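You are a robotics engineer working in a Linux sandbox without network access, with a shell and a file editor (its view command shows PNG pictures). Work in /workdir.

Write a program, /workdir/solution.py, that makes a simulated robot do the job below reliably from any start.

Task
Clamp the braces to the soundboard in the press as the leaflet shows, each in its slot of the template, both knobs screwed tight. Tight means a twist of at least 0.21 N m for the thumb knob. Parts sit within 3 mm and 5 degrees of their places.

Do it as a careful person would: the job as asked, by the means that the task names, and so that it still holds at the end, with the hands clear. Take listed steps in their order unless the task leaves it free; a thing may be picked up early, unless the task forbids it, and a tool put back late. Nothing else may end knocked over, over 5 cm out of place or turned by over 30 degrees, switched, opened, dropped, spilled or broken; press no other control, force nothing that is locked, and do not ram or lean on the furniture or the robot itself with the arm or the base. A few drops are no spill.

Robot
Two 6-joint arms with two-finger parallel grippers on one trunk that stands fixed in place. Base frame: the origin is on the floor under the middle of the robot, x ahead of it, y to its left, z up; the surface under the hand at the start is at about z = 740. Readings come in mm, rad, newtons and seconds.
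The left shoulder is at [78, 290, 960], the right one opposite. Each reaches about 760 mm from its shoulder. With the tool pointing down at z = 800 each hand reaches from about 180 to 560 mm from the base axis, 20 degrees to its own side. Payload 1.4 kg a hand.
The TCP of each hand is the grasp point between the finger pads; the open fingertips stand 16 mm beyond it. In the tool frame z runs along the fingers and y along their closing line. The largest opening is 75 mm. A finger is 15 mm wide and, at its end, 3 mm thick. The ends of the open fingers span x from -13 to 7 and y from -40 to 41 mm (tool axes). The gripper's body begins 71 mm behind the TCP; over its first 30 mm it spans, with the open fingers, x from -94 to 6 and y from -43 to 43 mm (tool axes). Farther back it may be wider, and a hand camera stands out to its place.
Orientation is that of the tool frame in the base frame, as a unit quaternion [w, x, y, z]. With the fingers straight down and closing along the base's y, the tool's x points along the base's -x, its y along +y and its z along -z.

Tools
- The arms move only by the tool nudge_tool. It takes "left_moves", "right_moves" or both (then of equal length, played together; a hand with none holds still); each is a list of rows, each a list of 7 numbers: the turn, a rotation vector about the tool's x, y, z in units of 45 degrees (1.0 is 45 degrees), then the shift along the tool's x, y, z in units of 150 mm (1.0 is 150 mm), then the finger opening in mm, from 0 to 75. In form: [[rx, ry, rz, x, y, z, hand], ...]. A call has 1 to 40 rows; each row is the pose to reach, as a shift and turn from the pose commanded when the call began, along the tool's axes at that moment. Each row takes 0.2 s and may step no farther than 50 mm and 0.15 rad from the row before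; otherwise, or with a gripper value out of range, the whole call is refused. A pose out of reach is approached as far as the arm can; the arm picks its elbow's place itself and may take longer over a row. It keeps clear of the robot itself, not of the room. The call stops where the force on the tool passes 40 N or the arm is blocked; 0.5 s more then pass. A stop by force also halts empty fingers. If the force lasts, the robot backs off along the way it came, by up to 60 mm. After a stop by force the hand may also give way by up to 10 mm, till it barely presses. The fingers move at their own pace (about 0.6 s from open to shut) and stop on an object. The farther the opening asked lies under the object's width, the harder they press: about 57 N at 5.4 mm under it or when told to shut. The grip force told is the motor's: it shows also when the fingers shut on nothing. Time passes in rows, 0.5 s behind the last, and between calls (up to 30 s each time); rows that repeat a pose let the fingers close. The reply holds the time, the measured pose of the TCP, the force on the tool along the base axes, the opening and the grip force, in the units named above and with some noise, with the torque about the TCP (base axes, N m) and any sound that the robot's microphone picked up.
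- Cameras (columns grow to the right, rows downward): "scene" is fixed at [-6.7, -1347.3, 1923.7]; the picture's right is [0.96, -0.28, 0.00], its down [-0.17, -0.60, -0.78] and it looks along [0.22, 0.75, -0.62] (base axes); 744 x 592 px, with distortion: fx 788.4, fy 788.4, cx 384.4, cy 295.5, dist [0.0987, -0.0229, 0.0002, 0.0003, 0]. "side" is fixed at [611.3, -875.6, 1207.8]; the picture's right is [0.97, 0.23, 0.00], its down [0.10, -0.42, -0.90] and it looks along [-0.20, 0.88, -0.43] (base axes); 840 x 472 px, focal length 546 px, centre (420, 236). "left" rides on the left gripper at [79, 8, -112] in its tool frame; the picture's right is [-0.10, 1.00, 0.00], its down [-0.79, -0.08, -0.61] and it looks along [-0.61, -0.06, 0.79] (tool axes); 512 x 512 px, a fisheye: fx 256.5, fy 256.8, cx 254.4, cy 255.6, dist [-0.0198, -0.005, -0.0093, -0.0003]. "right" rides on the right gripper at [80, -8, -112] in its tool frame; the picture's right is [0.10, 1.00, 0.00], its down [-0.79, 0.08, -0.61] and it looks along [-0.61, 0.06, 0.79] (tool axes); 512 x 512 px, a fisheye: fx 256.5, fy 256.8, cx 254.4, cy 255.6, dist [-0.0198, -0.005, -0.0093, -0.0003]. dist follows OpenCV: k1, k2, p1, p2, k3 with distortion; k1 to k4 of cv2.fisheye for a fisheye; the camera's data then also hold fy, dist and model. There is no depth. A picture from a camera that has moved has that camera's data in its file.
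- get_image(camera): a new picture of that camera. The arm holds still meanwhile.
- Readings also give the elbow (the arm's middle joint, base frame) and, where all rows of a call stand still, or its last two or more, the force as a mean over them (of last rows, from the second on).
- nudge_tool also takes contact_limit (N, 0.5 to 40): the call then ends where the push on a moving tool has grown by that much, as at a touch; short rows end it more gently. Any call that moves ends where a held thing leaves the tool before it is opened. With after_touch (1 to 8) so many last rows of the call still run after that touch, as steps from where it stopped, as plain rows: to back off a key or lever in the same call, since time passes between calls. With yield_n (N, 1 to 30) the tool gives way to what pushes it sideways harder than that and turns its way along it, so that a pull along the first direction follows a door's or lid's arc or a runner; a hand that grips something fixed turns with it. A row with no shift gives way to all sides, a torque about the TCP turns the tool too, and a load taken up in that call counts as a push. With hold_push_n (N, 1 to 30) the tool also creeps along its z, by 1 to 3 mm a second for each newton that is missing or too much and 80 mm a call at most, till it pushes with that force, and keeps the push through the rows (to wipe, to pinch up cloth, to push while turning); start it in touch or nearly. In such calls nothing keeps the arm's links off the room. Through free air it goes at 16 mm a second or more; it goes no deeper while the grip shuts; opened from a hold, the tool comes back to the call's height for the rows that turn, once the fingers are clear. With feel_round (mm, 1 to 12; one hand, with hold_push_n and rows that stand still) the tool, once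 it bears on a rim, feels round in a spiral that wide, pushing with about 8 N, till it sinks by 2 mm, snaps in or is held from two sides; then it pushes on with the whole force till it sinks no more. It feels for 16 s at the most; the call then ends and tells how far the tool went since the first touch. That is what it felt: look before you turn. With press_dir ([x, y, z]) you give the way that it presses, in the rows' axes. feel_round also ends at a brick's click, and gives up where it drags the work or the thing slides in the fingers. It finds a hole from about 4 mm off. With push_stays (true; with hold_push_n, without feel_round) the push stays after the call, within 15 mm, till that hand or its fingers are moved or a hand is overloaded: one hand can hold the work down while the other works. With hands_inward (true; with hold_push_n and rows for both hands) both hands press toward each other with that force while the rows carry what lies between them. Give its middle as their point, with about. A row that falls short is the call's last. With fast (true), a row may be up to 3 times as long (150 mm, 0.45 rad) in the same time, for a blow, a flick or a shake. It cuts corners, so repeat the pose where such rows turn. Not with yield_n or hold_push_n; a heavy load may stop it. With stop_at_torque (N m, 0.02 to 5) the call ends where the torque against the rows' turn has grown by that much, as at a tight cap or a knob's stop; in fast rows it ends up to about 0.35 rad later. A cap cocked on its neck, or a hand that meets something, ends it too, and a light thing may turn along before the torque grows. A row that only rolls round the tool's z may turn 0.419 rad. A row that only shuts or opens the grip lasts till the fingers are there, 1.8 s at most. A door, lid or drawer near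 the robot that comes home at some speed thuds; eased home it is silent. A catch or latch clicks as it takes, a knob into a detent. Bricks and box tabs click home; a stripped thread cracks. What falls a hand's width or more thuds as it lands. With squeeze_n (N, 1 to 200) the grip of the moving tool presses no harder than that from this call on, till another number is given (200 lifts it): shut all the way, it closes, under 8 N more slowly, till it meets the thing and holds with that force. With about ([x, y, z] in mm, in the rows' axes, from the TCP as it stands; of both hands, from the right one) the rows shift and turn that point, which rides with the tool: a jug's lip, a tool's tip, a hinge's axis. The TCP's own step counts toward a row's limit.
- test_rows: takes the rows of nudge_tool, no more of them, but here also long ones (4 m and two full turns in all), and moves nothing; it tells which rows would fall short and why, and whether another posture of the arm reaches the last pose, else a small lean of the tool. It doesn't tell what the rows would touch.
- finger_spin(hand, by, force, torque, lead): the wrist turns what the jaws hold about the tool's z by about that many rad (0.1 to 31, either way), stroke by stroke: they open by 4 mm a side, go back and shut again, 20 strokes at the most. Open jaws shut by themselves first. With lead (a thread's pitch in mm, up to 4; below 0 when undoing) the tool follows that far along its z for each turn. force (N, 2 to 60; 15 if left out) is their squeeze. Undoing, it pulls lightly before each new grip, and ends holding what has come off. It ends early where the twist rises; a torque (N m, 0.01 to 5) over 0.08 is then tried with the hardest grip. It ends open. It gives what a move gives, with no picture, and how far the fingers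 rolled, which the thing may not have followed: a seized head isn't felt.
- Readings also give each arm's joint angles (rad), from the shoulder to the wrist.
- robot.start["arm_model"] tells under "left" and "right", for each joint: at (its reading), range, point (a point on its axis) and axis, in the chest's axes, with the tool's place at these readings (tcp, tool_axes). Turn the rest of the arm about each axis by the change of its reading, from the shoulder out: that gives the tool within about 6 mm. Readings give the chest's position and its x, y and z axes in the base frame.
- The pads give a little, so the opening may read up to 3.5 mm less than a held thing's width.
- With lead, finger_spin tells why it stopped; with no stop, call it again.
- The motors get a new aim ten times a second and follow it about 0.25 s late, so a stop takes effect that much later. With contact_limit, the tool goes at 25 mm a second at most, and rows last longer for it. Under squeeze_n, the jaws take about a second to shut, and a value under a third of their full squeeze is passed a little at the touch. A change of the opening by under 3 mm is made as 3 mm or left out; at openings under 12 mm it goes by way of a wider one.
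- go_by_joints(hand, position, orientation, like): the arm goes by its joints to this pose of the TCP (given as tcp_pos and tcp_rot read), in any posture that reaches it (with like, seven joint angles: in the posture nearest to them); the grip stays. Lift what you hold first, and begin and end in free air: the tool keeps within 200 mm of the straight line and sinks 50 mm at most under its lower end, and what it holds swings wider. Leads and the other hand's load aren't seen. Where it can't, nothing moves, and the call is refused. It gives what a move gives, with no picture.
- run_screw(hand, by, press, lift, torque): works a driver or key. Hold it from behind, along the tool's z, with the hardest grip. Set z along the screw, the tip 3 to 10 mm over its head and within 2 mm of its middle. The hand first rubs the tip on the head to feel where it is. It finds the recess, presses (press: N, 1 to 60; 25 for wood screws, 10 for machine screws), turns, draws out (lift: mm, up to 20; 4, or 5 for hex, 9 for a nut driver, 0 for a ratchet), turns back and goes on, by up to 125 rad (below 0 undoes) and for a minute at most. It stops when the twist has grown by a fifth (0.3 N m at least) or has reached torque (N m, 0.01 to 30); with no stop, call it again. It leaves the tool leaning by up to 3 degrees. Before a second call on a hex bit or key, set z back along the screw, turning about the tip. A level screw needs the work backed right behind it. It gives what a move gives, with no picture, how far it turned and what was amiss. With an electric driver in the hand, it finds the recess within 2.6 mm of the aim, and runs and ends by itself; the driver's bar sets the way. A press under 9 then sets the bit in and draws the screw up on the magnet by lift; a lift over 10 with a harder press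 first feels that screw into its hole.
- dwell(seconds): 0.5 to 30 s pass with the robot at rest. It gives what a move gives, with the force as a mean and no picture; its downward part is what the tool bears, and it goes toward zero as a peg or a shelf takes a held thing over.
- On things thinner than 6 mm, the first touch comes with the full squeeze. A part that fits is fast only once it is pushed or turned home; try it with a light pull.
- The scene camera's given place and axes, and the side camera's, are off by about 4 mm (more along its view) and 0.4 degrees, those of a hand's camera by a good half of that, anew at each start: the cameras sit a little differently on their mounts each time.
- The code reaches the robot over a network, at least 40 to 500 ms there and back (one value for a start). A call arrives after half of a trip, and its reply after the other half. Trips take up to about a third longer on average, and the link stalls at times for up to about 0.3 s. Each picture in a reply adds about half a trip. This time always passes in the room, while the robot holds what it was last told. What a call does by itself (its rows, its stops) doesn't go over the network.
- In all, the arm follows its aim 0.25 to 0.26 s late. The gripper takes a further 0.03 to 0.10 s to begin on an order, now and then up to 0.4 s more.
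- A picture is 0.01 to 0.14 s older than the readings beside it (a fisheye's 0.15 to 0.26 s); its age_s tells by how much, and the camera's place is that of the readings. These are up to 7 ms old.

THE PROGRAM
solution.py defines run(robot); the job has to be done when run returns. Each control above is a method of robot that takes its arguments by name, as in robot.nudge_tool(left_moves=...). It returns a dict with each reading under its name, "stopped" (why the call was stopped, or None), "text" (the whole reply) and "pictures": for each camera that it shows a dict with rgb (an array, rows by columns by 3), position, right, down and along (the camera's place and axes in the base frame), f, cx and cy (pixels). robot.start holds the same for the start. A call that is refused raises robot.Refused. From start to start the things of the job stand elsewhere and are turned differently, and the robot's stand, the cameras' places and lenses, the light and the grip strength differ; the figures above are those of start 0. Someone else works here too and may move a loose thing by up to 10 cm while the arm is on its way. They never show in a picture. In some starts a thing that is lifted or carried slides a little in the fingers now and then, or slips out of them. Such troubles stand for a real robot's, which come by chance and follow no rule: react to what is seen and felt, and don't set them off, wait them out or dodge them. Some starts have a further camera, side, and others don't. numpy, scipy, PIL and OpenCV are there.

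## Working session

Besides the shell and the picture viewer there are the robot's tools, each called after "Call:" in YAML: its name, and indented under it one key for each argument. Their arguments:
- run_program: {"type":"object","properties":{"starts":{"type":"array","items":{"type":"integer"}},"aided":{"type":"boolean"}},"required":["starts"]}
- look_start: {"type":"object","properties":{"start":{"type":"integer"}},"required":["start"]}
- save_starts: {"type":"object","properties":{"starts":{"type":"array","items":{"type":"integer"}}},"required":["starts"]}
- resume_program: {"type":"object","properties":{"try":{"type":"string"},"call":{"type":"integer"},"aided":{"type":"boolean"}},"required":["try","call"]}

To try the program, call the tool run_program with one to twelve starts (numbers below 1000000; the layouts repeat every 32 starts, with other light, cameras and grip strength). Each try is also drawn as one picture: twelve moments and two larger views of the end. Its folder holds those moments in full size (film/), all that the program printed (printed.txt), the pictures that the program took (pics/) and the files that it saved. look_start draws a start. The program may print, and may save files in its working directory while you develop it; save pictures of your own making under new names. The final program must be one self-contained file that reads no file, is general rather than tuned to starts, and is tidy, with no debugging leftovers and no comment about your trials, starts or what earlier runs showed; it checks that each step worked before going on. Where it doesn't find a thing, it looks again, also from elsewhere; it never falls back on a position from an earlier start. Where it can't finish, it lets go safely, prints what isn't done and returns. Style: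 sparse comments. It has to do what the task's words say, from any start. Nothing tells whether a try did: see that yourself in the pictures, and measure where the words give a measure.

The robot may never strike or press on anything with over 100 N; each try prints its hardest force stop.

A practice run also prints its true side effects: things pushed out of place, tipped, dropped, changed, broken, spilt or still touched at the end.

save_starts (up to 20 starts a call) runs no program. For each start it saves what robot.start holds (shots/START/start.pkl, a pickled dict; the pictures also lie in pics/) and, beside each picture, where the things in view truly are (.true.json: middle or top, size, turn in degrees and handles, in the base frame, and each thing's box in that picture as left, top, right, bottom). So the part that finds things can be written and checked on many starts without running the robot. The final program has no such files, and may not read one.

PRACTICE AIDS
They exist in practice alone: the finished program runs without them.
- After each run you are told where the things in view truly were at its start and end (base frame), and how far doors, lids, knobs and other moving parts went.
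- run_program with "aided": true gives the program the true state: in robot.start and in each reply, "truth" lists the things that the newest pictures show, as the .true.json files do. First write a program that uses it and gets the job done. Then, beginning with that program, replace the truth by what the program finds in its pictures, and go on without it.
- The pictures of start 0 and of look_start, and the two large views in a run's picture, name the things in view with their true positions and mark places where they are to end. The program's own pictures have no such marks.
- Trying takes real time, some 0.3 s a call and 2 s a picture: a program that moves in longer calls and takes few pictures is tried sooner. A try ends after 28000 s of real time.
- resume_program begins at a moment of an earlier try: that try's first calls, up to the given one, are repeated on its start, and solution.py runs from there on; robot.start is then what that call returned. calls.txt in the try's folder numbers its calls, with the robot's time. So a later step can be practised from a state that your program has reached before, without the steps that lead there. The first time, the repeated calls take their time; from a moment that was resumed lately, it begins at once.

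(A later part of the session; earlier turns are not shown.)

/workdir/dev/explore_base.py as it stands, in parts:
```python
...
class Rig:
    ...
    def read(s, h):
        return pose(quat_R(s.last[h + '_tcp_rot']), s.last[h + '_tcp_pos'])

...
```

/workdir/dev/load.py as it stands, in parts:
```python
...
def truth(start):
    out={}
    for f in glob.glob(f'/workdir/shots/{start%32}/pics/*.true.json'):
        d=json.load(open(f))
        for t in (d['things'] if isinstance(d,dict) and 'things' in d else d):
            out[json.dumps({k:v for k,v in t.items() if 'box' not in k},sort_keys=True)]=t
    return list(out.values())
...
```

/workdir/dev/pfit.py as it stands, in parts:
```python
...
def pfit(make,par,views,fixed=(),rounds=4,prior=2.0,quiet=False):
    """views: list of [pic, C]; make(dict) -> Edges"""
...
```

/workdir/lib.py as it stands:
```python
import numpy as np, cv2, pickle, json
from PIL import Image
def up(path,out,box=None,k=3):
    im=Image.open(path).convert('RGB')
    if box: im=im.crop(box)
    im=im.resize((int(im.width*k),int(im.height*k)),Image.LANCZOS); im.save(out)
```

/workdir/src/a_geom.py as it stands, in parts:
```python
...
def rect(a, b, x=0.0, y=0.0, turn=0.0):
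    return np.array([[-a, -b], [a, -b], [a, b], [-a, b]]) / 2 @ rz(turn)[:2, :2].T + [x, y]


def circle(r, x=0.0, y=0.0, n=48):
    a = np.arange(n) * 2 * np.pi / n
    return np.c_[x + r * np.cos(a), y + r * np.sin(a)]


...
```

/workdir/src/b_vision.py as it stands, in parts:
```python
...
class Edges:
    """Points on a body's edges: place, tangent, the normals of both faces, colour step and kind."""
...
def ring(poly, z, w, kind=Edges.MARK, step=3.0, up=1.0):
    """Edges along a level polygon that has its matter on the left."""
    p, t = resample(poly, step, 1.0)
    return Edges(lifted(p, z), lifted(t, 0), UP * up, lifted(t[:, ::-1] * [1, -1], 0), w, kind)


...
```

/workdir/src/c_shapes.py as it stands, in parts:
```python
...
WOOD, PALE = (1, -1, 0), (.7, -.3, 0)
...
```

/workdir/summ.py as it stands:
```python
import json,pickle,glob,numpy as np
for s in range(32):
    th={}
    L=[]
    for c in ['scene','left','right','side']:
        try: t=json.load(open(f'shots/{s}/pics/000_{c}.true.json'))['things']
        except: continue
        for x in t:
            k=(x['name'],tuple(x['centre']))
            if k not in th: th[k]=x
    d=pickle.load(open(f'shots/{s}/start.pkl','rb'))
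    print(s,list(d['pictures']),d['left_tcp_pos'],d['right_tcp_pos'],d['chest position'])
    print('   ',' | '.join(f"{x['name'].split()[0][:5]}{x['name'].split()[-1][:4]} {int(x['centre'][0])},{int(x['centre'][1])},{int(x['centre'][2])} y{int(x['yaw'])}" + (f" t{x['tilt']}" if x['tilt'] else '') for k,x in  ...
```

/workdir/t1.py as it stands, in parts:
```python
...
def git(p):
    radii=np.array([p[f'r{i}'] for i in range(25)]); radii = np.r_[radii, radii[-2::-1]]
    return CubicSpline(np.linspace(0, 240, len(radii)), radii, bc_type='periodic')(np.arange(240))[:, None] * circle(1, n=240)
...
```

```bash
cd /workdir && cat src/e_find.py src/f_bench.py src/g_plan.py src/h_hands.py
```

```text
# Finding things

def table_green(pic):
    img = pic.img[pic.free > 0]
    green = img[(img[:, 1] > 1.12 * img[:, 0]) & (img[:, 1] > 1.05 * img[:, 2])]
    return np.median(green, 0) if len(green) > 300 else np.array([55.0, 85.0, 60.0])


def ramp(value, middle, half):
    return np.clip((value - middle) / half, -1, 1)


def orange(img, green):
    return ramp((img[..., 0] - img[..., 1]) / (img[..., 0] + img[..., 1] + 30), .24, .06)


def wooden(img, green):
    return np.minimum(ramp((img[..., 0] - img[..., 1]) / green[1], .12, .12), -orange(img, green))


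def stencil(shape, yaw, cell):
    """Weights that like the shape's colour within its outline and dislike it around and in its holes."""
    half = int((np.linalg.norm(shape.outline, axis=1).max() + 16) / cell)

    def filled(polys):
        mask = np.zeros((2 * half + 1,) * 2, np.uint8)
        cv2.fillPoly(mask, [np.round((p @ rz(yaw)[:2, :2].T / cell + half) * 8).astype(np.int32) for p in polys], 1, shift=3)
        return mask

    body, holes = filled([shape.outline]), filled(shape.holes)
    around = cv2.dilate(body, np.ones((7, 7), np.uint8)) - body
    return sum(k * m.astype(np.float32) / max(1, m.sum()) for k, m in ((.5, body - holes), (-.35, around), (-.15, holes)))


def guesses(pic, shape, z, cue, count=4, cell=4.0):
    """The most likely level poses of a large thing that stands at height z."""
    xs, ys = np.arange(100, 900, cell), np.arange(-760, 760, cell)
    img, seen = pic.ortho(shift(z=z + shape.top), xs, ys)
    votes = (cue(img, table_green(pic)) * seen).astype(np.float32)
    found = []
    for yaw in np.arange(0, 360, 6) * DEG:
        _, score, _, (i, j) = cv2.minMaxLoc(cv2.filter2D(votes, -1, stencil(shape, yaw, cell), borderType=cv2.BORDER_CONSTANT))
        found.append((score, flat(xs[i], ys[j], z, yaw)))
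    best = []
    for score, X in sorted(found, key=lambda f: -f[0]):
        if score > .3 and all(apart(X, B) > 25 or abs(yaw_of(inv(B) @ X)) > 20 * DEG for B in best):
            best.append(X)
    return best[:count]


def fit_at(pic, edges, X, doubt):
    """Fits edges near the pose X in the room; the fit's X is the pose as this arm's model sees it."""
    fit = Fit(pic, edges, inv(pic.T) @ X, doubt + carried(pic.cov, inv(X)))
    fit.X = pic.T @ fit.C
    return fit


def on_table(move, turn, height=.3):
    return spread(np.array([.1, .1, turn]), np.array([move, move, height]))


def levelled(X, z):
    return flat(X[0, 3], X[1, 3], z, yaw_of(X))


def search(pic, shape, z, cue):
    fits = [fit_at(pic, shape.edges, X, on_table(5, 3)) for X in guesses(pic, shape, z, cue)]
    fits = [f for f in fits if f.share > .55 and f.good > .25 * len(shape.edges.P) / 2]
    return max(fits, key=lambda f: f.good * f.share, default=None)


def tint(colour):
    return (colour[..., 1] - (colour[..., 0] + colour[..., 2]) / 2) / (colour[..., 1] + 8)


def patches(pic, masks, z):
    """Level poses, lengths and widths of the small patches in these masks, taken to lie at height z."""
    found = []
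    for mask in masks:
        count, labels, stats, _ = cv2.connectedComponentsWithStats(mask.astype(np.uint8) & pic.free, connectivity=4)
        for k in np.flatnonzero((stats[:, 4] > 40) & (stats[:, 4] < 15000)):
            P = pic.on_plane(np.argwhere(labels == k)[:, ::-1], z)
            (x, y), (a, b), angle = cv2.minAreaRect(P[:, :2].astype(np.float32))
            X = flat(x, y, z, (angle + 90 * (b > a)) * DEG)
            near = np.linalg.norm(pic.T[:3, 3] - X[:3, 3]) < 480 and x > 170
            if near and 20 < max(a, b) < 115 and min(a, b) < 55 and all(apart(X, f[0]) > 2.5 for f in found):
                found.append((X, max(a, b), min(a, b)))
    return found


def colours(pic, X, points):
    uv = pic.project(apply(X, points))[None]
    return pic.sample(uv)[pic.sample(uv, pic.free, cv2.INTER_NEAREST) > 0]


def on_mat(pic, X, shape):
    a, b = np.ptp(shape.outline, axis=0)
    around = colours(pic, X, lifted(resample(rect(a + 14, b + 14), 3)[0], 2))
    return len(around) and np.mean(tint(around) > .45 * tint(table_green(pic))) > .3


def judged(pic, shape, fit):
    """Gives a fit its merit: how well the edges bear it out, the worst side of its top counting most."""
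    fit.shape, fit.merit = shape, 0.0
    if fit.good >= 20:
        E = shape.edges[fit.seen]
        firm = fit.hits * np.minimum(fit.strength / (.25 * table_green(pic)[1]), 1)
        top = E.P[:, 2] > shape.top - .1
        sides = [firm[(top | (E.kind == Edges.OUTLINE)) & ((E.N2 + E.N1) @ way > .6)] for way in ([1, 0, 0], [-1, 0, 0], [0, 1, 0], [0, -1, 0])]
        fit.merit = .5 * firm.mean() + .5 * min(np.sort(s)[len(s) // 2:].mean() if len(s) > 1 else .3 for s in sides)
    return fit


def best_apart(fits, least):
    kept = []
    for fit in sorted(fits, key=lambda f: -f.merit):
        if fit.merit > least and all(apart(fit.X, k.X) > 18 for k in kept):
            kept.append(fit)
    return kept


def fit_wood(pic, shape, X):
    """Fits a brace whose top is seen about X, on the mat or in the holder."""
    def placed(z):
        return flat(*pic.on_plane(pic.project(X[:3, 3]), z + shape.top)[0, :2], z, yaw_of(X))

    z, doubt = (TABLE, .4) if on_mat(pic, placed(TABLE), shape) else (TABLE + 4, 1.5)
    return judged(pic, shape, fit_at(pic, shape.edges, placed(z), on_table(2.5, 2.5, doubt)))


def find_wood(pic):
    img = cv2.GaussianBlur(pic.img, (0, 0), .7) / table_green(pic)
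    warmth, fits = img[..., 0] - img[..., 1], []
    for X, length, width in patches(pic, [warmth > t for t in (1.0, .75, .55, .4, .25)], TABLE + 14):
        shapes = [s for s in [*UPRIGHT.values(), *LYING.values()] if -12 < length - np.ptp(s.outline[:, 0]) < 24]
        fits += [fit_wood(pic, shape, X) for shape in shapes if width < 45]
    return best_apart(fits, .55)


def find_knobs(pic):
    img, green = cv2.GaussianBlur(pic.img, (0, 0), 1.2), table_green(pic)
    masks = [(tint(img) < t * tint(green)) & (img[..., 0] < 1.3 * green[1]) for t in (.35, .55)]
    guessed = [levelled(X, TABLE) for X, length, width in patches(pic, masks, TABLE + 14) if length < 60 and width > 18]
    return best_apart([judged(pic, KNOB, fit_at(pic, KNOB.edges, X, on_table(2.5, 1, .4))) for X in guessed], .45)


# The bench

class Thing:
    def __init__(self, shape, X):
        self.shape, self.X = shape, X

    def boxes(self):
        B = self.shape.boxes
        centres = apply(self.X, np.c_[B[:, :2], B[:, 4]])
        return np.c_[centres[:, :2], np.full(len(B), yaw_of(self.X)), B[:, 2:4], centres[:, 2]]


PLINTH = np.array([[0, 0, 0, 170, 400, 895]])


def clearance(points, boxes, floor=TABLE):
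    """The least distance of points from the floor and from upright boxes (x, y, yaw, half length, half width, top)."""
    d = points[:, None, :2] - boxes[:, :2]
    c, s = np.cos(boxes[:, 2]), np.sin(boxes[:, 2])
    outside = np.stack([np.abs(d[..., 0] * c + d[..., 1] * s) - boxes[:, 3], np.abs(d[..., 1] * c - d[..., 0] * s) - boxes[:, 4], points[:, 2:] - boxes[:, 5]])
    gap = np.linalg.norm(np.maximum(outside, 0), axis=0) + np.minimum(outside.max(0), 0)
    return min(gap.min(initial=1e3), points[:, 2].min() - floor)


def hand_points(opening):
    return np.vstack(finger_lumps(opening) + BODY + [CAMERA])


def bearing(hand, point):
    return np.arctan2(point[1] - SHOULDER[hand][1], point[0] - SHOULDER[hand][0])


class Bench:
    """What is known of the table, and how the arms get about and look at it."""

    def __init__(self, robot):
        self.arms = {hand: Arm(robot, hand) for hand in SIDE}
        self.things, self.views, self.press, self.busy = [], [], None, None

    def boxes(self, but=()):
        return np.vstack([PLINTH] + [t.boxes() for t in self.things if t not in but])

    def arm(self, hand):
        """The arm that is to work now; the other one makes room."""
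        if self.busy not in (None, hand):
            self.park(self.arms[self.busy])
        self.busy = hand
        return self.arms[hand]

    def park(self, arm):
        side = SIDE[arm.hand]
        self.travel(arm, arm.model.solve(pose(pointing(side * 45 * DEG), (270, side * 510, 940))))

    def travel(self, arm, q, pace=1.0):
        """Goes to joint angles by a way that is high enough."""
        points = hand_points(arm.opening)
        if arm.held:
            points = np.vstack([points, apply(arm.held.X, np.vstack(arm.held.shape.lumps)[::3])])
        boxes, floor = self.boxes(), TABLE + (35 if self.press else 80)

        def above(q, lift):
            return arm.model.solve(shift(z=lift) @ arm.model.tool(q)) if lift else q

        def room(q):
            return clearance(apply(arm.model.tool(q), points), boxes, floor)

        ends = [next((above(end, lift) for lift in range(0, 160, 10) if room(above(end, lift)) > 22), end) for end in (arm.q, q)]
        for lift in range(0, 150, 20):
            a, b = above(ends[0], lift), above(ends[1], lift)
            if min(room(between) for between in np.linspace(a, b, 3 + int(np.abs(a - b).max() / .08))) > 18:
                break
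        path, last = [], arm.q
        for q in (ends[0], a, b, ends[1], q):
            if np.abs(q - last).max() > 1e-4:
                way = np.sign(q - last) * (np.abs(q - last) > .5 * DEG)
                path.append(arm.led(q, way))
                last = q
        arm.send(path + path[-1:] * 2 + [arm.led(last)], pace)

    def view(self, arm, point, far=330.0, tilt=0.0, turn=0.0, lean=0.0):
        """Takes a picture of a point from that far off; angles in degrees from the arm's own direction."""
        heading = bearing(arm.hand, point)
        for angle in np.arange(tilt, 50, 5):
            R = pointing(heading, angle * DEG, lean * DEG) @ rz(-turn * DEG)
            T = pose(R, point - R @ (MOUNT[arm.hand][:3, 3] + far * np.array([-.17, 0, .985])))
            q, spare = joints(arm.hand, T)
            if spare > 10 and q[3] < Q_MAX[3] and clearance(apply(T, hand_points(75)), PLINTH) > 25:
                break
        self.travel(arm, arm.model.solve(T))
        return arm.look()

    def learn(self, pic, fit, z=None):
        self.views.append((pic.hand, pic.q, fit, z))
        self.press.X = calibrate({hand: arm.model for hand, arm in self.arms.items()}, self.views, self.press.X)
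        self.arms[pic.hand].place_camera(pic)
        fit.X = pic.T @ fit.C

    def find(self, arm, shape, z, cue, places):
        for place in places:
            pic = self.view(arm, np.array([*place, z]), 350, 10)
            fit = search(pic, shape, z, cue)
            if fit:
                return pic, fit
        raise Trouble(f'the {shape.name} is not to be seen')

    def find_press(self):
        """Finds the press, and calibrates both arms on views of it."""
        for arm in self.arms.values():
            arm.anchor()
            self.park(arm)
        for hand, side in SIDE.items():
            arm = self.arm(hand)
            places = [(x, y * side) for y in (30, 200, -130) for x in (520, 400, 620)]
            pic, fit = self.find(arm, PRESS, TABLE + 24, wooden, ([self.press.X[:2, 3]] if self.press else []) + places)
            if not self.press:
                self.press = Thing(PRESS, levelled(fit.X, TABLE + 24))
                self.things.append(self.press)
            self.learn(pic, fit)
            for far, tilt, turn, lean, y in ((270, 5, -65, 0, 0), (240, 25, -25, 18, -30), (250, 0, 0, 0, 80), (240, 30, 30, -18, 0), (270, 5, 65, 0, 30)):
                pic = self.view(arm, self.press.X[:3, 3] + [0, y * side, 0], far, tilt, turn, lean)
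                fit = fit_at(pic, PRESS.edges, self.press.X, on_table(1, .3))
                if fit.share > .7 and fit.good > 150:
                    self.learn(pic, fit)


# Grasps

class Grasp:
    """A tool pose G in a thing's frame, with the fingertips over a point and down to the height low."""

    def __init__(self, point, low, heading, tilt, span, slack, cost=0.0):
        R = pointing(heading, tilt * DEG)
        p = np.array([*point, 0.0]) - R @ [2, 0, 14]
        p[2] = low - min((R @ [x, 0, 16])[2] for x in (-3, 7))
        self.G, self.span, self.opening, self.tilt = pose(R, p), span, min(75.0, span + slack), tilt
        self.cost = cost + (tilt / (38 if tilt > 0 else 18)) ** 2


def pinches(point, closing, span, low, slack, cost=0.0, tilts=range(-20, 51, 5)):
    return [Grasp(point, low, closing + way * 90 * DEG, tilt, span, slack, cost) for way in (1, -1) for tilt in tilts]


def board_grasps():
    """From the sound hole to the outline, where the two edges are near enough to parallel."""
    centre, grasps = SOUND_HOLE.mean(0), []
    out = resample(guitar(.3), .5)[0] - centre
    for angle, cost in ((20, .3), (30, .2), (40, 0), (50, .3), (100, .1), (105, .1)):
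        far = np.linalg.norm(out[np.abs(np.arctan2(out[:, 1], out[:, 0]) - angle * DEG).argmin()])
        for a in (angle * DEG, -angle * DEG):
            grasps += pinches(centre + rz(a)[:2, 0] * (far + 22.7) / 2, a, far - 22.7, -3.5, 9, cost)
    return grasps


def template_grasps():
    grasps = pinches((76, 0), 0, 14, .8, 7, .9)
    for side in (1, -1):
        grasps += pinches((46, side * 41.5), 90 * DEG, 37, .8, 14)
        grasps += pinches((-50, side * 49.3), (90 - side * 3.5) * DEG, 21.4, .8, 5, .7)
        grasps += pinches((102.5, side * 25), 0, 19, .8, 7, 1.2)
    return grasps


def wood_grasps(shape):
    length, width = np.ptp(shape.outline, axis=0)
    low = 8.5 if shape.top > 10 else 1.5
    grasps = [g for x in np.linspace(-1, 1, 5) * (length / 2 - 14) for g in pinches((x, 0), 90 * DEG, width, low, 14, (x / 30) ** 2)]
    return grasps + (pinches((0, 0), 0, length, low, 14, 1.0 if length > 50 else .2) if length < 70 else [])


BOARD.grasps, TEMPLATE.grasps = board_grasps(), template_grasps()
CAUL.grasps = [g for x in (-45, -20, 0, 20, 45) for g in pinches((x, 0), 90 * DEG, 20, 13, 22, (x / 35) ** 2)]
KNOB.grasps = [g for a in range(0, 180, 15) for g in pinches((0, 0), a * DEG, 30, 6, 18)]
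for wood in [*UPRIGHT.values(), *LYING.values()]:
    wood.grasps = wood_grasps(wood)


def strain(model, T):
    """How awkward tool poses (any leading axes) are for an arm; infinite where it cannot take them."""
    q, spare = joints(model.hand, inv(model.base()) @ T)
    q = q - model.terms(np.array([0, .9, 1.0, .8, 1.57, 0])) @ model.par[6:-6]
    room = np.delete(np.minimum(q - Q_MIN, Q_MAX - q), 2, -1).min(-1) / DEG
    cost = (38 / (np.maximum(spare, 0) + 10)) ** 2 + (7 / (np.maximum(room, 0) + 2)) ** 2
    return np.where((spare > 3) & (room > 2) & (q[..., 2] < 2.8), cost, np.inf)


def hand_clear(T, opening, boxes):
    fingers, bulk = apply(T, np.vstack(finger_lumps(opening))), apply(T, np.vstack(BODY + [CAMERA]))
    return clearance(fingers, boxes) > .4 and clearance(bulk, boxes) > 6


class Move:
    """One hand takes a thing by a grasp and puts it down at a pose."""

    def __init__(self, cost, hand, grasp, to):
        self.cost, self.hand, self.grasp, self.to = cost, hand, grasp, to


def best_move(models, shape, X, targets, boxes, rise, care=1.0):
    """The easiest way to bring a thing from X to one of the targets, coming down on it by rise; None if there is none."""
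    G = np.array([g.G for g in shape.grasps])
    own = np.array([g.cost for g in shape.grasps])
    costs = np.array([[care * (own + np.maximum(strain(model, Y @ G), strain(model, shift(z=rise) @ Y @ G))) for Y in targets]
                      + .5 * np.maximum(strain(model, X @ G), strain(model, shift(z=25) @ X @ G)) for model in models])
    blocked = set()
    for flat_index in np.argsort(costs, axis=None)[:400]:
        m, t, g = np.unravel_index(flat_index, costs.shape)
        grasp = shape.grasps[g]
        if not np.isfinite(costs[m, t, g]):
            break
        if g in blocked or not hand_clear(X @ grasp.G, grasp.opening, boxes):
            blocked.add(g)
        elif hand_clear(targets[t] @ grasp.G, min(75, grasp.span + 6), boxes):
            return Move(costs[m, t, g], models[m].hand, grasp, targets[t])
    return None


# Taking and putting

class Moved(Trouble):
    """A thing is not where it was seen."""


class Hands(Bench):
    """Takes things up and puts them down. A held thing's X is its pose in the tool's frame."""

    def uncovered(self, pic, things, grow=2):
        arm = self.arms[pic.hand]
        for thing in things:
            C = inv(arm.model.eye()) @ thing.X if thing is arm.held else inv(pic.T) @ thing.X
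            pic = pic.without(pic.shadow(thing.shape.lumps, C, grow))
        return pic

    def sight(self, arm, thing):
        pic = arm.look()
        fit = fit_at(pic, thing.shape.edges, thing.X, on_table(1.5, 1, .6))
        if fit.share < .45 or fit.good < 30:
            raise Moved(f'the {thing.shape.name} is not where it was')
        thing.X = fit.X

    def take(self, arm, thing, grasp, squeeze):
        arm.opening = grasp.opening
        self.travel(arm, arm.model.solve(shift(z=28) @ thing.X @ grasp.G))
        self.sight(arm, thing)
        goal = thing.X @ grasp.G
        tips = apply(grasp.G, [(-3, 0, 16), (7, 0, 16)])[:, 2].min()
        over = shift(z=thing.shape.top - tips + 4) @ goal
        arm.follow(arm.line(over), .4)
        arm.settle(over, 1.2, weights=(.4, .4, .5, 1, 1, .3))
        arm.follow(arm.line(goal), .25)
        arm.settle(goal, 1.2, tries=3)
        arm.grip(0, squeeze_n=squeeze)
        if not -4.5 < arm.width - grasp.span < 3:
            arm.grip(grasp.opening)
            arm.follow(arm.line(shift(z=40) @ goal), .4)
            raise Moved(f'the fingers missed the {thing.shape.name}')
        miss = (inv(arm.tool()) @ goal @ shift(z=12))[:3, 3] - [0, 0, 12]
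        self.things.remove(thing)
        arm.held, thing.X, thing.grasp = thing, shift(miss[0], 0, miss[2]) @ inv(grasp.G), grasp
        arm.follow(arm.line(shift(z=25) @ arm.tool()), .3)

    def feel(self, arm, pic, doubt):
        """Finds how the held thing sits in the fingers."""
        thing, eye = arm.held, arm.model.eye()
        if arm.width < thing.grasp.span - 5:
            raise Slipped(f'the {thing.shape.name} slipped out of the fingers')
        fit = Fit(pic, thing.shape.edges.coloured((0, 0, 0)), inv(eye) @ thing.X, carried(doubt, inv(thing.X)))
        thing.X = eye @ fit.C
        return fit

    def let_go(self, arm, X, slack):
        thing = arm.held
        arm.grip(min(thing.grasp.opening, thing.grasp.span + slack))
        arm.held, thing.X = None, X
        self.things.append(thing)
        arm.follow(arm.line(shift(z=25) @ arm.tool()), .25)
```

```bash
cd /workdir && cat dev/hook.py dev/x2.py dev/load.py dev/lay.py dev/pfit.py dev/e.py
```

```text
import pickle, time, os, copy, traceback
np.set_printoptions(precision=2, suppress=True, linewidth=170)
REC = {'pics': [], 'calls': [], 'notes': []}
_look, _note = Arm.look, Arm.note
NOW = {'t': 0.0, 'call': 0, 'reply': None}


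def say(*a):
    print(f"[{NOW['t']:.0f}s c{NOW['call']} p{len(REC['pics']) - 1}]", *a)


def look_(self):
    pic = _look(self)
    REC['pics'].append(dict(hand=self.hand, q=pic.q, T=pic.T, cov=pic.cov, width=self.width, mount=self.model.mount, eye=self.model.eye(),
                            f=pic.f, c=pic.c, k=pic.k, t=NOW['t'], call=NOW['call'], fits=[], truth=NOW.get('truth')))
    pic.rec = REC['pics'][-1]
    return pic


def note_(self, reply):
    _note(self, reply)
    NOW['t'], NOW['reply'] = reply['t'], reply
    REC['calls'].append((self.hand, reply['t'], self.q.copy(), getattr(self, 'aim', self.q).copy(), self.width, reply[self.hand + '_force'], reply[self.hand + '_ft_torque'], NOW['call'], self.model.tool(self.q)))
    for line in reply.get('text', '').split('\n'):
        if 'sound' in line or 'heard' in line:
            say(line)


Arm.look, Arm.note = look_, note_
_fit = Fit.__init__


def fit_(self, pic, E, guess, cov, reach=None):
    _fit(self, pic, E, guess, cov, reach)
    if hasattr(pic, 'rec'):
        pic.rec['fits'].append(dict(E=len(E.P), guess=guess, cov=cov, C=self.C, good=self.good, share=self.share))


Fit.__init__ = fit_


class Counted:
    def __init__(self, robot):
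        self.robot, self.start, self.Refused = robot, robot.start, robot.Refused

    def __getattr__(self, name):
        f = getattr(self.robot, name)

        def call(**kw):
            r = f(**kw)
            NOW['call'] += 1
            if 'truth' in r:
                NOW['truth'] = r['truth']
            return r
        return call


def dump():
    pickle.dump(REC, open('rec.pkl', 'wb'))


def freeze(o, memo):
    if isinstance(o, Shape):
        return ('@shape', o.name, o.top)
    if isinstance(o, Counted):
        return ('@robot',)
    if isinstance(o, (list, tuple)):
        return type(o)(freeze(v, memo) for v in o)
    if isinstance(o, dict):
        return {k: freeze(v, memo) for k, v in o.items()}
    if type(o).__name__ in globals() and hasattr(o, '__dict__'):
        if id(o) in memo:
            return ('@ref', id(o))
        memo.add(id(o))
        return ('@obj', id(o), type(o).__name__, freeze(o.__dict__, memo))
    return o


def thaw(o, memo, robot):
    if isinstance(o, tuple) and o and isinstance(o[0], str) and o[0][:1] == '@':
        if o[0] == '@shape':
            return next(s for s in [v for v in globals().values() if isinstance(v, Shape)] + [*UPRIGHT.values(), *LYING.values()] if (s.name, s.top) == o[1:])
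        if o[0] == '@robot':
            return robot
        if o[0] == '@ref':
            return memo[o[1]]
        memo[o[1]] = new = object.__new__(globals()[o[2]])
        new.__dict__.update(thaw(o[3], memo, robot))
        return new
    if isinstance(o, (list, tuple)):
        return type(o)(thaw(v, memo, robot) for v in o)
    if isinstance(o, dict):
        return {k: thaw(v, memo, robot) for k, v in o.items()}
    return o


def checkpoint(b, name):
    pickle.dump((NOW['call'], freeze(b, set())), open(f'ck_{name}.pkl', 'wb'))
    say('checkpoint', name)


def restored(robot, cls):
    robot = Counted(robot)
    if 'STATE' not in globals():
        return cls(robot), True
    import base64, zlib
    NOW['call'], state = pickle.loads(zlib.decompress(base64.b64decode(STATE)))
    b = thaw(state, {}, robot)
    b.__class__ = cls
    return b, False


_send = Arm.send
REC['sends'] = []


def send_(self, aims, pace=1.0, **options):
    before, aim = self.q.copy(), self.aim.copy()
    try:
        return _send(self, aims, pace, **options)
    finally:
        r = NOW['reply']
        REC['sends'].append(dict(hand=self.hand, q0=before, aim0=aim, aims=np.clip(aims, Q_MIN, Q_MAX), q=self.q.copy(), pace=pace, call=NOW['call'], t=NOW['t'],
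                                 held=self.held.shape.name if self.held else None, F=r[self.hand + '_force'], M=r[self.hand + '_ft_torque'], opt=options))


Arm.send = send_


def onto_studs(b, arm, z, stack):
    thing = arm.held
    S = shift(z=STUD_TOP)
    b.travel(arm, arm.model.solve(b.press.X @ shift(z=10) @ S @ inv(thing.X)))
    for k in range(4):
        pic = arm.look()
        f = b.feel(arm, pic, spread(.7, .7))
        p = fit_at(b.uncovered(pic, [thing] + stack), PRESS.edges, b.press.X, on_table(.5, .2))
        rel = inv(p.X) @ arm.tool() @ thing.X
        say('held', f.good, round(f.share, 2), 'press', p.good, round(p.share, 2), untwist(inv(b.press.X) @ p.X) / [DEG, DEG, DEG, 1, 1, 1], 'holes', apply(rel, [(STUD, 0, 0), (-STUD, 0, 0)]).ravel())
        entry = p.X @ S @ inv(thing.X)
        hover = arm.model.tool(arm.dipped(arm.model.solve(entry), -4))
        args = dict(point=thing.X[:3, 3], weights=(.6, .6, 2.3, 1, 1, 1), slide=.75)
        err = arm.correction(hover, **args)[0]
        say('error', round(err, 2))
        if err < .6 or k == 3:
            break
        arm.settle(hover, .45, **args)
    h = (inv(p.X) @ arm.tool() @ thing.X)[2, 3] - STUD_TOP
    arm.follow([arm.dipped(arm.q, h + 7)], .2, False)
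    pic = arm.look()
    f = b.feel(arm, pic, spread(2, 1.5))
    rel = inv(p.X) @ arm.tool() @ thing.X
    say('dipped: held', f.good, round(f.share, 2), 'holes', apply(rel, [(STUD, 0, 0), (-STUD, 0, 0)]).ravel())
    arm.follow(arm.line(p.X @ shift(z=z) @ inv(thing.X), 10), .2, False)
    pic = arm.look()
    f = b.feel(arm, pic, spread(2, 1.5))
    rel = inv(p.X) @ arm.tool() @ thing.X
    say('down: held', f.good, round(f.share, 2), 'holes', apply(rel, [(STUD, 0, 0), (-STUD, 0, 0)]).ravel())


def lift(b, thing, move, squeeze):
    arm = b.arm(move.hand)
    say('move', move.hand, round(move.cost, 1), move.grasp.tilt, move.grasp.G[:3, 3], move.grasp.span)
    b.take(arm, thing, move.grasp, squeeze)
    H = thing.X
    f = b.feel(arm, arm.look(), spread(2, 1.5))
    say('took', round(arm.width, 1), f.good, round(f.share, 2), untwist(inv(H) @ thing.X) / [DEG, DEG, DEG, 1, 1, 1])
    return arm


def run(robot):
    b, fresh = restored(robot, Hands)
    try:
        if fresh:
            b.find_press()
            checkpoint(b, 'press')
        X, Y = b.press.X[:2, 3]
        M = [a.model for a in b.arms.values()]
        found = {}
        for hand, shape, cue in (('right', TEMPLATE, orange), ('left', BOARD, wooden)):
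            arm, s = b.arm(hand), SIDE[hand]
            pic, fit = b.find(arm, shape, 764, cue, [(X - 70, Y + s * 280)])
            b.learn(pic, fit, 764)
            found[shape] = Thing(shape, levelled(fit.X, 764))
            b.things += [found[shape], Thing(REST, levelled(fit.X, 740))]
        b.things.append(Thing(CAUL, b.press.X @ shift(0, 180, -24)))
        board, template = found[BOARD], found[TEMPLATE]
        home = board.X @ shift(-30)
        arm = lift(b, board, best_move(M[:1], BOARD, board.X, [home @ shift(z=4.2)], b.boxes([board]), 20), 25)
        goal = home @ inv(board.X)
        arm.follow(arm.line(shift(z=12) @ goal), .4)
        arm.settle(shift(z=10) @ goal, 1.5)
        arm.follow(arm.line(shift(z=-.5) @ goal), .2)
        b.let_go(arm, home, 9)
        arm = lift(b, board, best_move(M[:1], BOARD, board.X, [b.press.X @ shift(z=4.2)], b.boxes([board]), 50), 25)
        onto_studs(b, arm, 2.5, [])
        b.let_go(arm, b.press.X, 9)
        arm.look()
        checkpoint(b, 'board')
        arm = lift(b, template, best_move(M[1:], TEMPLATE, template.X, [b.press.X @ shift(z=2)], b.boxes([template]), 50), 35)
        onto_studs(b, arm, 1, [board])
        b.let_go(arm, b.press.X @ shift(z=2), 9)
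        arm.look()
        checkpoint(b, 'template')
    finally:
        dump()
exec(open('/workdir/dev/e.py').read().replace('__file__','"/workdir/dev/e.py"'))
def load(run):
    R=pickle.load(open(f'/workdir/runs/{run}/rec.pkl','rb'))
    files=[f for f in sorted(glob.glob(f'/workdir/runs/{run}/pics/*.png'),key=lambda f:int(os.path.basename(f).split('_')[0])) if not os.path.basename(f).startswith('000') and ('left' in f or 'right' in f)]
    def get(i):
        m=R['pics'][i]
        f=files[i-len(R['pics'])]
        pic=Picture(dict(rgb=cv2.imread(f)[...,::-1],f=m['f'][0],fy=m['f'][1],cx=m['c'][0],cy=m['c'][1],dist=m['k']))
        pic.T,pic.cov,pic.q,pic.hand,pic.meta=m['T'],m['cov'],m['q'],m['hand'],m
        return pic.without(pic.shadow(finger_lumps(m['width'])+BODY,inv(m['mount']),2))
    return R,get
def truth(start):
    out={}
    for f in glob.glob(f'/workdir/shots/{start%32}/pics/*.true.json'):
        d=json.load(open(f))
        for t in (d['things'] if isinstance(d,dict) and 'things' in d else d):
            out[json.dumps({k:v for k,v in t.items() if 'box' not in k},sort_keys=True)]=t
    return list(out.values())
def crop(pic,items,uv,half=40,k=3,gain=1.5,label='',mask=False):
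    im=draw(pic,items,k,gain,mask); im=np.pad(im,((half*k,half*k),(half*k,half*k),(0,0)))
    x,y=(np.clip(511-np.round(uv),0,511)*k).astype(int); im=im[y:y+2*half*k,x:x+2*half*k].copy()
    cv2.putText(im,label,(2,12),0,.42,(255,255,0),1)
    return im
def shapes_by_len():
    return {len(s.edges.P):s for s in [PRESS,BOARD,TEMPLATE,CAUL,KNOB,*UPRIGHT.values(),*LYING.values()]}
def shown(get,i,k=2,only=None,gain=1.4):
    pic=get(i); S=shapes_by_len()
    return draw(pic,[(S[f['E']].edges.coloured((0,0,0)),f['C']) for f in pic.meta['fits'] if f['E'] in S and (only is None or S[f['E']] in only)],k,gain,label=str(i))
def calls(R,a,b,X=None):
    for c in R['calls']:
        if a<=c[7]<=b:
            T=c[8] if X is None else inv(X)@c[8]
            print(c[7],f'{c[1]:.1f}',apply(T,[2,0,14]).round(1),f'w{c[4]:.1f}','F',np.array(c[5]),'M',np.array(c[6]),'lag',((c[3]-c[2])/DEG).round(1))
exec(open('/workdir/dev/load.py').read())
def layout(s):
    L={}
    for t in truth(s): L.setdefault(t['name'],{})[tuple(t['centre'])]=t
    L={k:list(v.values()) for k,v in L.items()}
    P={4:(585,40),7:(485,-60),8:(585,-10),9:(535,40),16:(535,-10),13:(585,-10)}
    p=L['press base'][0]['centre'][:2] if 'press base' in L else P[s%32]
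    out={'press':flat(*p,764,90*DEG)}
    for k,n in (('spruce soundboard','board'),('orange template','template')):
        t=L[k][0]; out[n]=flat(*t['centre'][:2],764,(t['yaw']+180)*DEG)
    t=L['clear caul'][0]; out['caul']=flat(*t['centre'][:2],740,t['yaw']*DEG)
    out['small']=[(k,flat(*t['centre'][:2],t['foot_top_z'][0],t['yaw']*DEG),t['tilt']) for k in ('cross brace','fan brace','tail block','thumb knob') for t in L[k]]
    t=L['brace holder'][0]; out['holder']=flat(*t['centre'][:2],740,(t['yaw']+90)*DEG)
    return out
exec(open('/workdir/dev/load.py').read())
def pfit(make,par,views,fixed=(),rounds=4,prior=2.0,quiet=False):
    """views: list of [pic, C]; make(dict) -> Edges"""
    keys=[k for k in par if k not in fixed]; par={k:v+(k in keys)*np.random.uniform(-.02,.02) for k,v in par.items()}; p0=np.array([par[k] for k in keys])
    for it in range(rounds):
        E=make(par); D=[]
        for k in keys:
            for e in (.003,-.003,.0003):
                E2=make({**par,k:par[k]+e})
                if len(E2.P)==len(E.P): break
            D.append((E2.P-E.P)/e)
        D=np.array(D); H=np.eye(len(keys))/prior**2; g=-H@(np.array([par[k] for k in keys])-p0); rs=[]; sh=[]
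        for v in views:
            pic=v[0]; f=Fit(pic,E,v[1],spread(.5,.7),3); v[1]=f.C; sh.append(f.share)
            idx,uv,n,J=locate(pic,E,f.C); off,st=find_edges(pic,uv,n,E.w[idx],E.kind[idx]==2,2.5)
            w=(st>4)/(1+(off/.6)**2)**2/.5**2; A=np.einsum('knj,nj->nk',D[:,idx],J[:,3:])
            Hc=np.linalg.inv((J.T*w)@J+np.linalg.inv(spread(5,10))); B=(A.T*w)@J
            H+=(A.T*w)@A-B@Hc@B.T; g+=(A.T*w)@off-B@Hc@((J.T*w)@off); rs+=list(off[(st>4)&(abs(off)<1.5)])
        x=np.linalg.solve(H,g); sd=np.sqrt(np.diag(np.linalg.inv(H)))
        for k,d in zip(keys,x): par[k]+=d
    print('rms',np.std(rs).round(3),'shares',np.round(sh,2))
    print(' '.join(f'{k}={par[k]:.2f}({s:.2f})' for k,s in zip(keys,sd)))
    return par
import os,pickle,glob,json,time,copy
_root=os.path.dirname(os.path.dirname(os.path.abspath(__file__)))
for _f in sorted(glob.glob(_root+'/src/*.py')): exec(compile(open(_f).read(),_f,'exec'))
exec(open(_root+'/dev/plot.py').read())
np.set_printoptions(precision=2,suppress=True,linewidth=170)
def grid(ims,cols,out,size=None):
    ims=[np.clip(i,0,255).astype(np.uint8) for i in ims]
    if size: ims=[cv2.resize(i,size,interpolation=cv2.INTER_AREA if size[0]<i.shape[1] else cv2.INTER_CUBIC) for i in ims]
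    h,w=max(i.shape[0] for i in ims),max(i.shape[1] for i in ims); rows=(len(ims)+cols-1)//cols
    W=np.zeros((rows*h,cols*w,3),np.uint8)
    for k,i in enumerate(ims): W[(k//cols)*h:(k//cols)*h+i.shape[0],(k%cols)*w:(k%cols)*w+i.shape[1]]=i
    cv2.imwrite(out,W[...,::-1])
def draw(pic,items,k=2,gain=1.4,mask=False,label=''):
    im=pic.img*gain
    if mask: im=im*(.6+.4*pic.free[...,None])+(1-pic.free[...,None])*[0,0,50]
    im=cv2.resize(np.clip(im,0,255).astype(np.uint8),None,fx=k,fy=k,interpolation=cv2.INTER_CUBIC)
    for E,C in items:
        idx,uv,n,J=locate(pic,E,C)
        if not len(idx): continue
        off,st=find_edges(pic,uv,n,E.w[idx],E.kind[idx]==2,2)
        for p,o,f in zip(uv,off,st>3):
            cv2.circle(im,tuple(int(round(v*4)) for v in (p+.5)*k-.5),3,(0,255,0) if f and abs(o)<.8 else (255,0,255),-1,cv2.LINE_AA,2)
    im=im[::-1,::-1].copy()
    if label: cv2.putText(im,label,(5,18),0,.55,(255,255,0),2)
    return im
```

View /workdir/start0/pics/000_side.png

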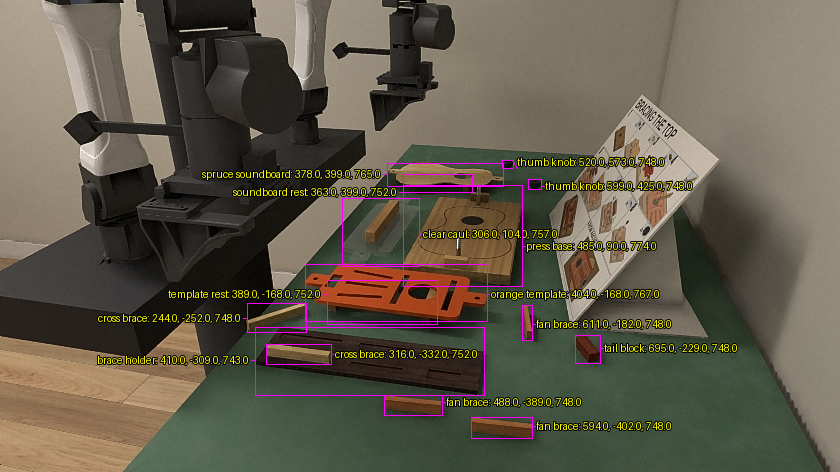

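```bash
cd /workdir && ls -lt t*.py | head -5 && cat t15.py && echo ---- && cat t14.py | head -60; cat runs/008_start0/printed.txt | head -50
```

```text
-rw-r--r-- 1 agent agent 1703 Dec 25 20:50 t1.py
-rw-r--r-- 1 agent agent  476 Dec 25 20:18 t15.py
-rw-r--r-- 1 agent agent  707 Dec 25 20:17 t14.py
-rw-r--r-- 1 agent agent 2418 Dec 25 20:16 t13.py
-rw-r--r-- 1 agent agent  775 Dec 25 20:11 t12.py
import sys; sys.path.insert(0,'dev')
from d import *
d=pickle.load(open('shots/0/start.pkl','rb')); a,b=Picture(d['pictures']['scene']),Picture(d['pictures']['side'])
A=np.zeros((3,3));B=np.zeros(3)
for p,uv in((a,(262,203)),(b,(364,132))):
    r=p.T[:3,:3]@p.rays(np.array(uv,float))[0]; N=np.eye(3)-np.outer(r,r); A+=N; B+=N@p.T[:3,3]
c=np.linalg.solve(A,B); print(c, a.on_plane([[340,470],[338,428],[202,478]],c[2]))
for z in (860,840,820): print(b.project([c[0],c[1],z]))
----
import sys; sys.path.insert(0,'dev')
from e import *
from t13 import loadold
for run in ('004_start2','004_start23'):
    P=loadold(run); models={h:Model(h) for h in SIDE}; t0=time.time()
    for p in P[::5]:
        m=models[p.hand]; p.free&=1-p.shadow(finger_lumps(75)+BODY,inv(m.mount),2)
        p.T,J,sc=m.camera(p.q); p.cov=J@m.cov@J.T+sc
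        out=[]
        for sh,z,cue in ((PRESS,764,wooden),(BOARD,764,wooden),(TEMPLATE,764,orange),(CAUL,740,wooden)):
            f=search(p,sh,z,cue); out.append('%-28s'%('-' if f is None else f'{f.X[0,3]:.0f},{f.X[1,3]:.0f},{f.X[2,3]:.0f} {yaw_of(f.X)/DEG:.0f} {f.good} {f.share:.2f}'))
        print(p.hand[0],*out,table_green(p))
    print(time.time()-t0)
[48s c29 p11] checkpoint press
[57s c34 p13] move left 0.2 5 [ 36.89 -37.    13.05] 30.799002882215543
[75s c46 p15] took 30.4 153 0.94 [-0.27  0.72 -4.98  3.22  2.97  0.05]
[84s c51 p15] move left 0.2 5 [85.2  31.89 13.05] 55.64920687628741
[95s c58 p17] took 54.1 199 0.97 [ 0.15  0.23  2.96  2.76 -4.68  0.72]
[99s c60 p18] held 181 0.89 press 151 0.95 [ 0.01  0.01 -0.01  0.26  0.47 -0.73] holes [ 129.72    1.42   51.56 -132.25    5.2    51.52]
[99s c60 p18] error 5.63
[101s c62 p19] held 179 0.88 press 146 0.97 [ 0.1   0.03 -0.15 -0.14  1.38 -0.85] holes [ 130.72   -2.97   51.45 -131.27   -2.77   49.89]
[101s c62 p19] error 1.35
[104s c65 p20] held 184 0.9 press 148 0.97 [ 0.05  0.08 -0.17 -0.63  0.9  -0.68] holes [ 131.06   -1.73   51.5  -130.94   -0.89   50.19]
[104s c65 p20] error 1.29
[104s c66 p21] held 182 0.89 press 146 0.96 [ 0.05  0.06 -0.19 -0.59  0.9  -0.65] holes [ 131.01   -1.63   51.52 -130.99   -1.11   50.  ]
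[104s c66 p21] error 1.18
[107s c68 p22] dipped: held 178 0.87 holes [ 132.54    1.39   36.5  -129.46    1.4    37.16]
[110s c70 p23] down: held 177 0.87 holes [ 130.65    1.36    5.16 -131.33   -0.22    1.87]
[114s c73 p24] checkpoint board
[119s c74 p24] move right 1.5 25 [-54.1   49.55  18.26] 21.4
[134s c84 p26] took 17.2 181 0.39 [ 1.37 -0.27  0.64  1.41  0.25 -0.27]
[139s c86 p27] held 112 0.24 press 116 0.99 [ 0.15 -0.11  0.37  2.24  2.44 -0.49] holes [ 120.67   -2.64   44.33 -141.17    1.03   52.58]
[139s c86 p27] error 10.97
[145s c91 p28] held 107 0.24 press 101 0.98 [ 0.16 -0.08  0.06  0.89  1.   -0.63] holes [ 134.99    3.99   52.4  -126.85   -0.97   44.55]
[145s c91 p28] error 5.17
[148s c94 p29] held 132 0.29 press 105 0.99 [ 0.12 -0.05  0.01  0.33  0.6  -0.51] holes [ 132.43   -1.1    52.43 -129.39   -0.06   43.02]
[148s c94 p29] error 2.39
[148s c95 p30] held 164 0.36 press 105 0.99 [ 0.12 -0.04  0.01  0.34  0.59 -0.5 ] holes [ 132.45   -2.6    52.31 -129.34    0.43   42.21]
[148s c95 p30] error 3.05
[151s c97 p31] dipped: held 165 0.36 holes [ 134.34   -3.38   51.42 -126.97    2.     33.13]
Traceback (most recent call last):
  File "solution.py", line 1337, in run
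    onto_studs(b, arm, 1, [board])
    ~~~~~~~~~~^^^^^^^^^^^^^^^^^^^^
  File "solution.py", line 1290, in onto_studs
    arm.follow(arm.line(p.X @ shift(z=z) @ inv(thing.X), 10), .2, False)
    ~~~~~~~~~~^^^^^^^^^^^^^^^^^^^^^^^^^^^^^^^^^^^^^^^^^^^^^^^^^^^^^^^^^^
  File "solution.py", line 662, in follow
    self.send(aims + [aims[-1], self.rest_aim(last)], pace)
    ~~~~~~~~~^^^^^^^^^^^^^^^^^^^^^^^^^^^^^^^^^^^^^^^^^^^^^^
  File "solution.py", line 646, in send
    raise Trouble(f"the {self.hand} arm was stopped: {reply['stopped'] or 'out of reach'}")
<run_path>.Trouble: the right arm was stopped: stopped in row 10 (right hand): the held thing left the tool; the commanded pose is now the measured one
```

```bash
cd /workdir && cat t1.py; ls runs/007_start0 runs/008_start0; ls runs/008_start0/pics | head -50; mkdir -p old && mv t[0-9]*.py lib.py summ.py v?.png old/ 2>/dev/null; cp old/t1.py t1.py
```

```text
exec(open('dev/pfit.py').read())
R0=[118.1, 118.8, 119.4, 118.8, 114.2, 102.8, 85.3, 67.8, 59.8, 56.1, 55.1, 56.1, 59.5, 66.1, 75.0, 86.4, 97.8,107.8, 115.5, 120.8, 122.9, 122.3, 120.6, 119.2, 118.5]
def git(p):
    radii=np.array([p[f'r{i}'] for i in range(25)]); radii = np.r_[radii, radii[-2::-1]]
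    return CubicSpline(np.linspace(0, 240, len(radii)), radii, bc_type='periodic')(np.arange(240))[:, None] * circle(1, n=240)
def board(p):
    o=tabbed(git(p),p['tip'],p['half']); W=(.7,-.3,0)
    E=ring(o,2,W)+ring(circle(p['hr'],p['hx'])[::-1],2,(.4,.2,0),step=2.5)
    for s in (1,-1): E+=ring(circle(p['sr'],s*131)[::-1],2,(.5,0,0),step=1.5)
    return E
def press(p):
    o=rect(p['a'],p['b'],p['ox'])
    return ring(o,0,WOOD,Edges.OUTLINE,4)+ring(o,p['z0'],WOOD,Edges.OUTLINE,4,-1)+ring(circle(p['hr'],46),0,(-.4,-.2,0))+ring(git(p),0,(.4,.3,0),Edges.LINE)
rad={f'r{i}':r for i,r in enumerate(R0)}
VB=[];VP=[]
for run in ('008_start5','008_start0'):
    R,get=load(run)
    for i in (13,14,15,16,17,18,21,23): pic=get(i); VB.append([pic,max(pic.meta['fits'][:1 if i>13 else 9],key=lambda f:f['good'])['C']])
    for i in range(12): pic=get(i); VP.append([pic,max(pic.meta['fits'],key=lambda f:f['good'])['C']])
for s in (8,11,12,16,20,22,24):
    R,get=load(f'007_start{s}')
    for i in (17,18):
        pic=get(i); f=fit_at(pic,BOARD.edges,R['soundboard'],on_table(1,.5,1))
        if f.good>150 and f.share>.8: VB.append([pic,f.C])
    for i in (2,3,4,8,9,10): pic=get(i); VP.append([pic,max(pic.meta['fits'],key=lambda f:f['good'])['C']])
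p=pfit(board,dict(rad,tip=144,half=14,hr=23,hx=46,sr=4.5),VB,prior=1)
p=pfit(press,dict(rad,a=328,b=184,ox=0,z0=-20.6,hr=23),VP,fixed=('a',),prior=1)
runs/007_start0:
calls.txt
film
film.png
pics
printed.txt
rec.pkl
solution.py

runs/008_start0:
calls.txt
ck_board.pkl
ck_press.pkl
film
film.png
pics
printed.txt
rec.pkl
solution.py
000_left.json
000_left.png
000_right.json
000_right.png
000_scene.json
000_scene.png
000_side.json
000_side.png
007_left.json
007_left.png
010_left.json
010_left.png
012_left.json
012_left.png
015_left.json
015_left.png
017_left.json
017_left.png
020_left.json
020_left.png
024_right.json
024_right.png
026_right.json
026_right.png
029_right.json
029_right.png
031_right.json
031_right.png
033_right.json
033_right.png
036_right.json
036_right.png
039_right.json
039_right.png
043_left.json
043_left.png
045_left.json
045_left.png
058_left.json
058_left.png
067_left.json
067_left.png
073_left.json
073_left.png
076_left.json
076_left.png
078_left.json
078_left.png
081_left.json
081_left.png
```

```bash
cd /workdir && cat > t2.py <<'E'
exec(open('t1.py').read().split("p=pfit(board")[0])
RB=[118.07,118.76,119.29,118.69,113.92,102.68,84.82,67.47,59.59,55.91,54.97,56.07,59.63,66.16,75.11,86.40,97.70,107.48,115.44,120.66,122.72,122.24,120.53,119.15,118.64]
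rad={f'r{i}':r for i,r in enumerate(RB)}
def press(p):
    o=rect(p['a'],p['b'],p['ox'])
    return ring(o,0,WOOD,Edges.OUTLINE,4)+ring(o,p['z0'],WOOD,Edges.OUTLINE,4,-1)+ring(circle(p['hr'],p['hx']),p['hz'],(-.4,-.2,0))+ring(git({k:rad[k]+p['d'] for k in rad}),p['gz'],(.4,.3,0),Edges.LINE)
p=pfit(press,dict(d=0,a=328,b=184,ox=0,z0=-20.6,hr=23,hx=46,gz=0,hz=0),VP,fixed=('d','gz','hz'),prior=2)
p=pfit(press,dict(d=0,a=328,b=184,ox=0,z0=-20.6,hr=23,hx=46,gz=0,hz=0),VP,fixed=('a',),prior=2)
print([t for t in truth(0) if t['name'] in('press base','spruce soundboard','clear caul','thumb knob','orange template')])
E
python3 t2.py
```

```text
rms 0.266 shares [0.92 0.97 0.96 0.93 0.94 0.95 0.91 0.89 0.92 0.98 0.96 0.96 0.95 0.98 0.97 0.96 0.93 0.95 0.91 0.95 0.93 0.98 0.97 0.96 0.97 0.92 0.9  0.95 0.9  0.96 0.94 0.95 0.95
 0.94 0.98 0.95 0.97 0.98 0.95 0.86 0.95 0.95 0.97 0.96 0.93 0.91 0.96 0.95 0.97 0.98 0.94 0.92 0.95 0.96 0.97 0.96 0.95 0.92 0.98 0.97 0.96 0.92 0.94 0.9  0.95 0.95]
a=326.51(0.04) b=181.76(0.03) ox=0.01(0.02) z0=-22.84(0.08) hr=23.19(0.01) hx=46.01(0.02)
rms 0.211 shares [0.91 0.98 0.96 0.9  0.94 0.95 0.92 0.85 0.97 0.98 0.96 0.96 0.95 0.98 0.97 0.96 0.88 0.95 0.9  0.95 0.97 0.98 0.98 0.96 0.97 0.91 0.87 0.93 0.89 0.96 0.94 0.95 0.95
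 0.94 0.98 0.97 0.97 0.98 0.96 0.96 0.96 0.95 0.97 0.98 0.95 0.96 0.96 0.95 0.96 0.98 0.95 0.97 0.95 0.95 0.97 0.96 0.94 0.96 0.98 0.97 0.95 0.89 0.96 0.95 0.95 0.95]
d=0.06(0.01) b=183.30(0.03) ox=0.05(0.02) z0=-19.55(0.09) hr=23.20(0.01) hx=46.05(0.02) gz=1.20(0.02) hz=1.11(0.03)
[{'name': 'spruce soundboard', 'centre': [378.0, 399.0, 765.0], 'size': [288.0, 170.0, 2.0], 'yaw': 180.0, 'tilt': 0, 'foot_top_z': [764.0, 766.0], 'box': [360, 86, 474, 272]}, {'name': 'orange template', 'centre': [404.0, -168.0, 767.0], 'size': [288.0, 119.0, 7.0], 'yaw': 180.0, 'tilt': 0, 'foot_top_z': [764.0, 771.0], 'box': [36, 164, 134, 315]}, {'name': 'clear caul', 'centre': [306.0, 104.0, 757.0], 'size': [320.0, 100.0, 34.0], 'yaw': -91.0, 'tilt': 0, 'foot_top_z': [740.0, 774.0], 'box': [106, 118, 343, 211]}, {'name': 'thumb knob', 'centre': [599.0, 425.0, 748.0], 'size': [31.0, 31.0, 17.0], 'yaw': -78.0, 'tilt': 0, 'foot_top_z': [740.0, 757.0], 'box': [395, 285, 410, 298]}, {'name': 'thumb knob', 'centre': [520.0, 573.0, 748.0], 'size': [31.0, 31.0, 17.0], 'yaw': 87.0, 'tilt': 0, 'foot_top_z': [740.0, 757.0], 'box': [456, 245, 468, 260]}, {'name': 'press base', 'centre': [485.0, 90.0, 774.0], 'size': [328.0, 184.0, 69.0], 'yaw': -90.0, 'tilt': 0, 'foot_top_z': [740.0, 809.0], 'box': [121, 207, 334, 314]}]
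```

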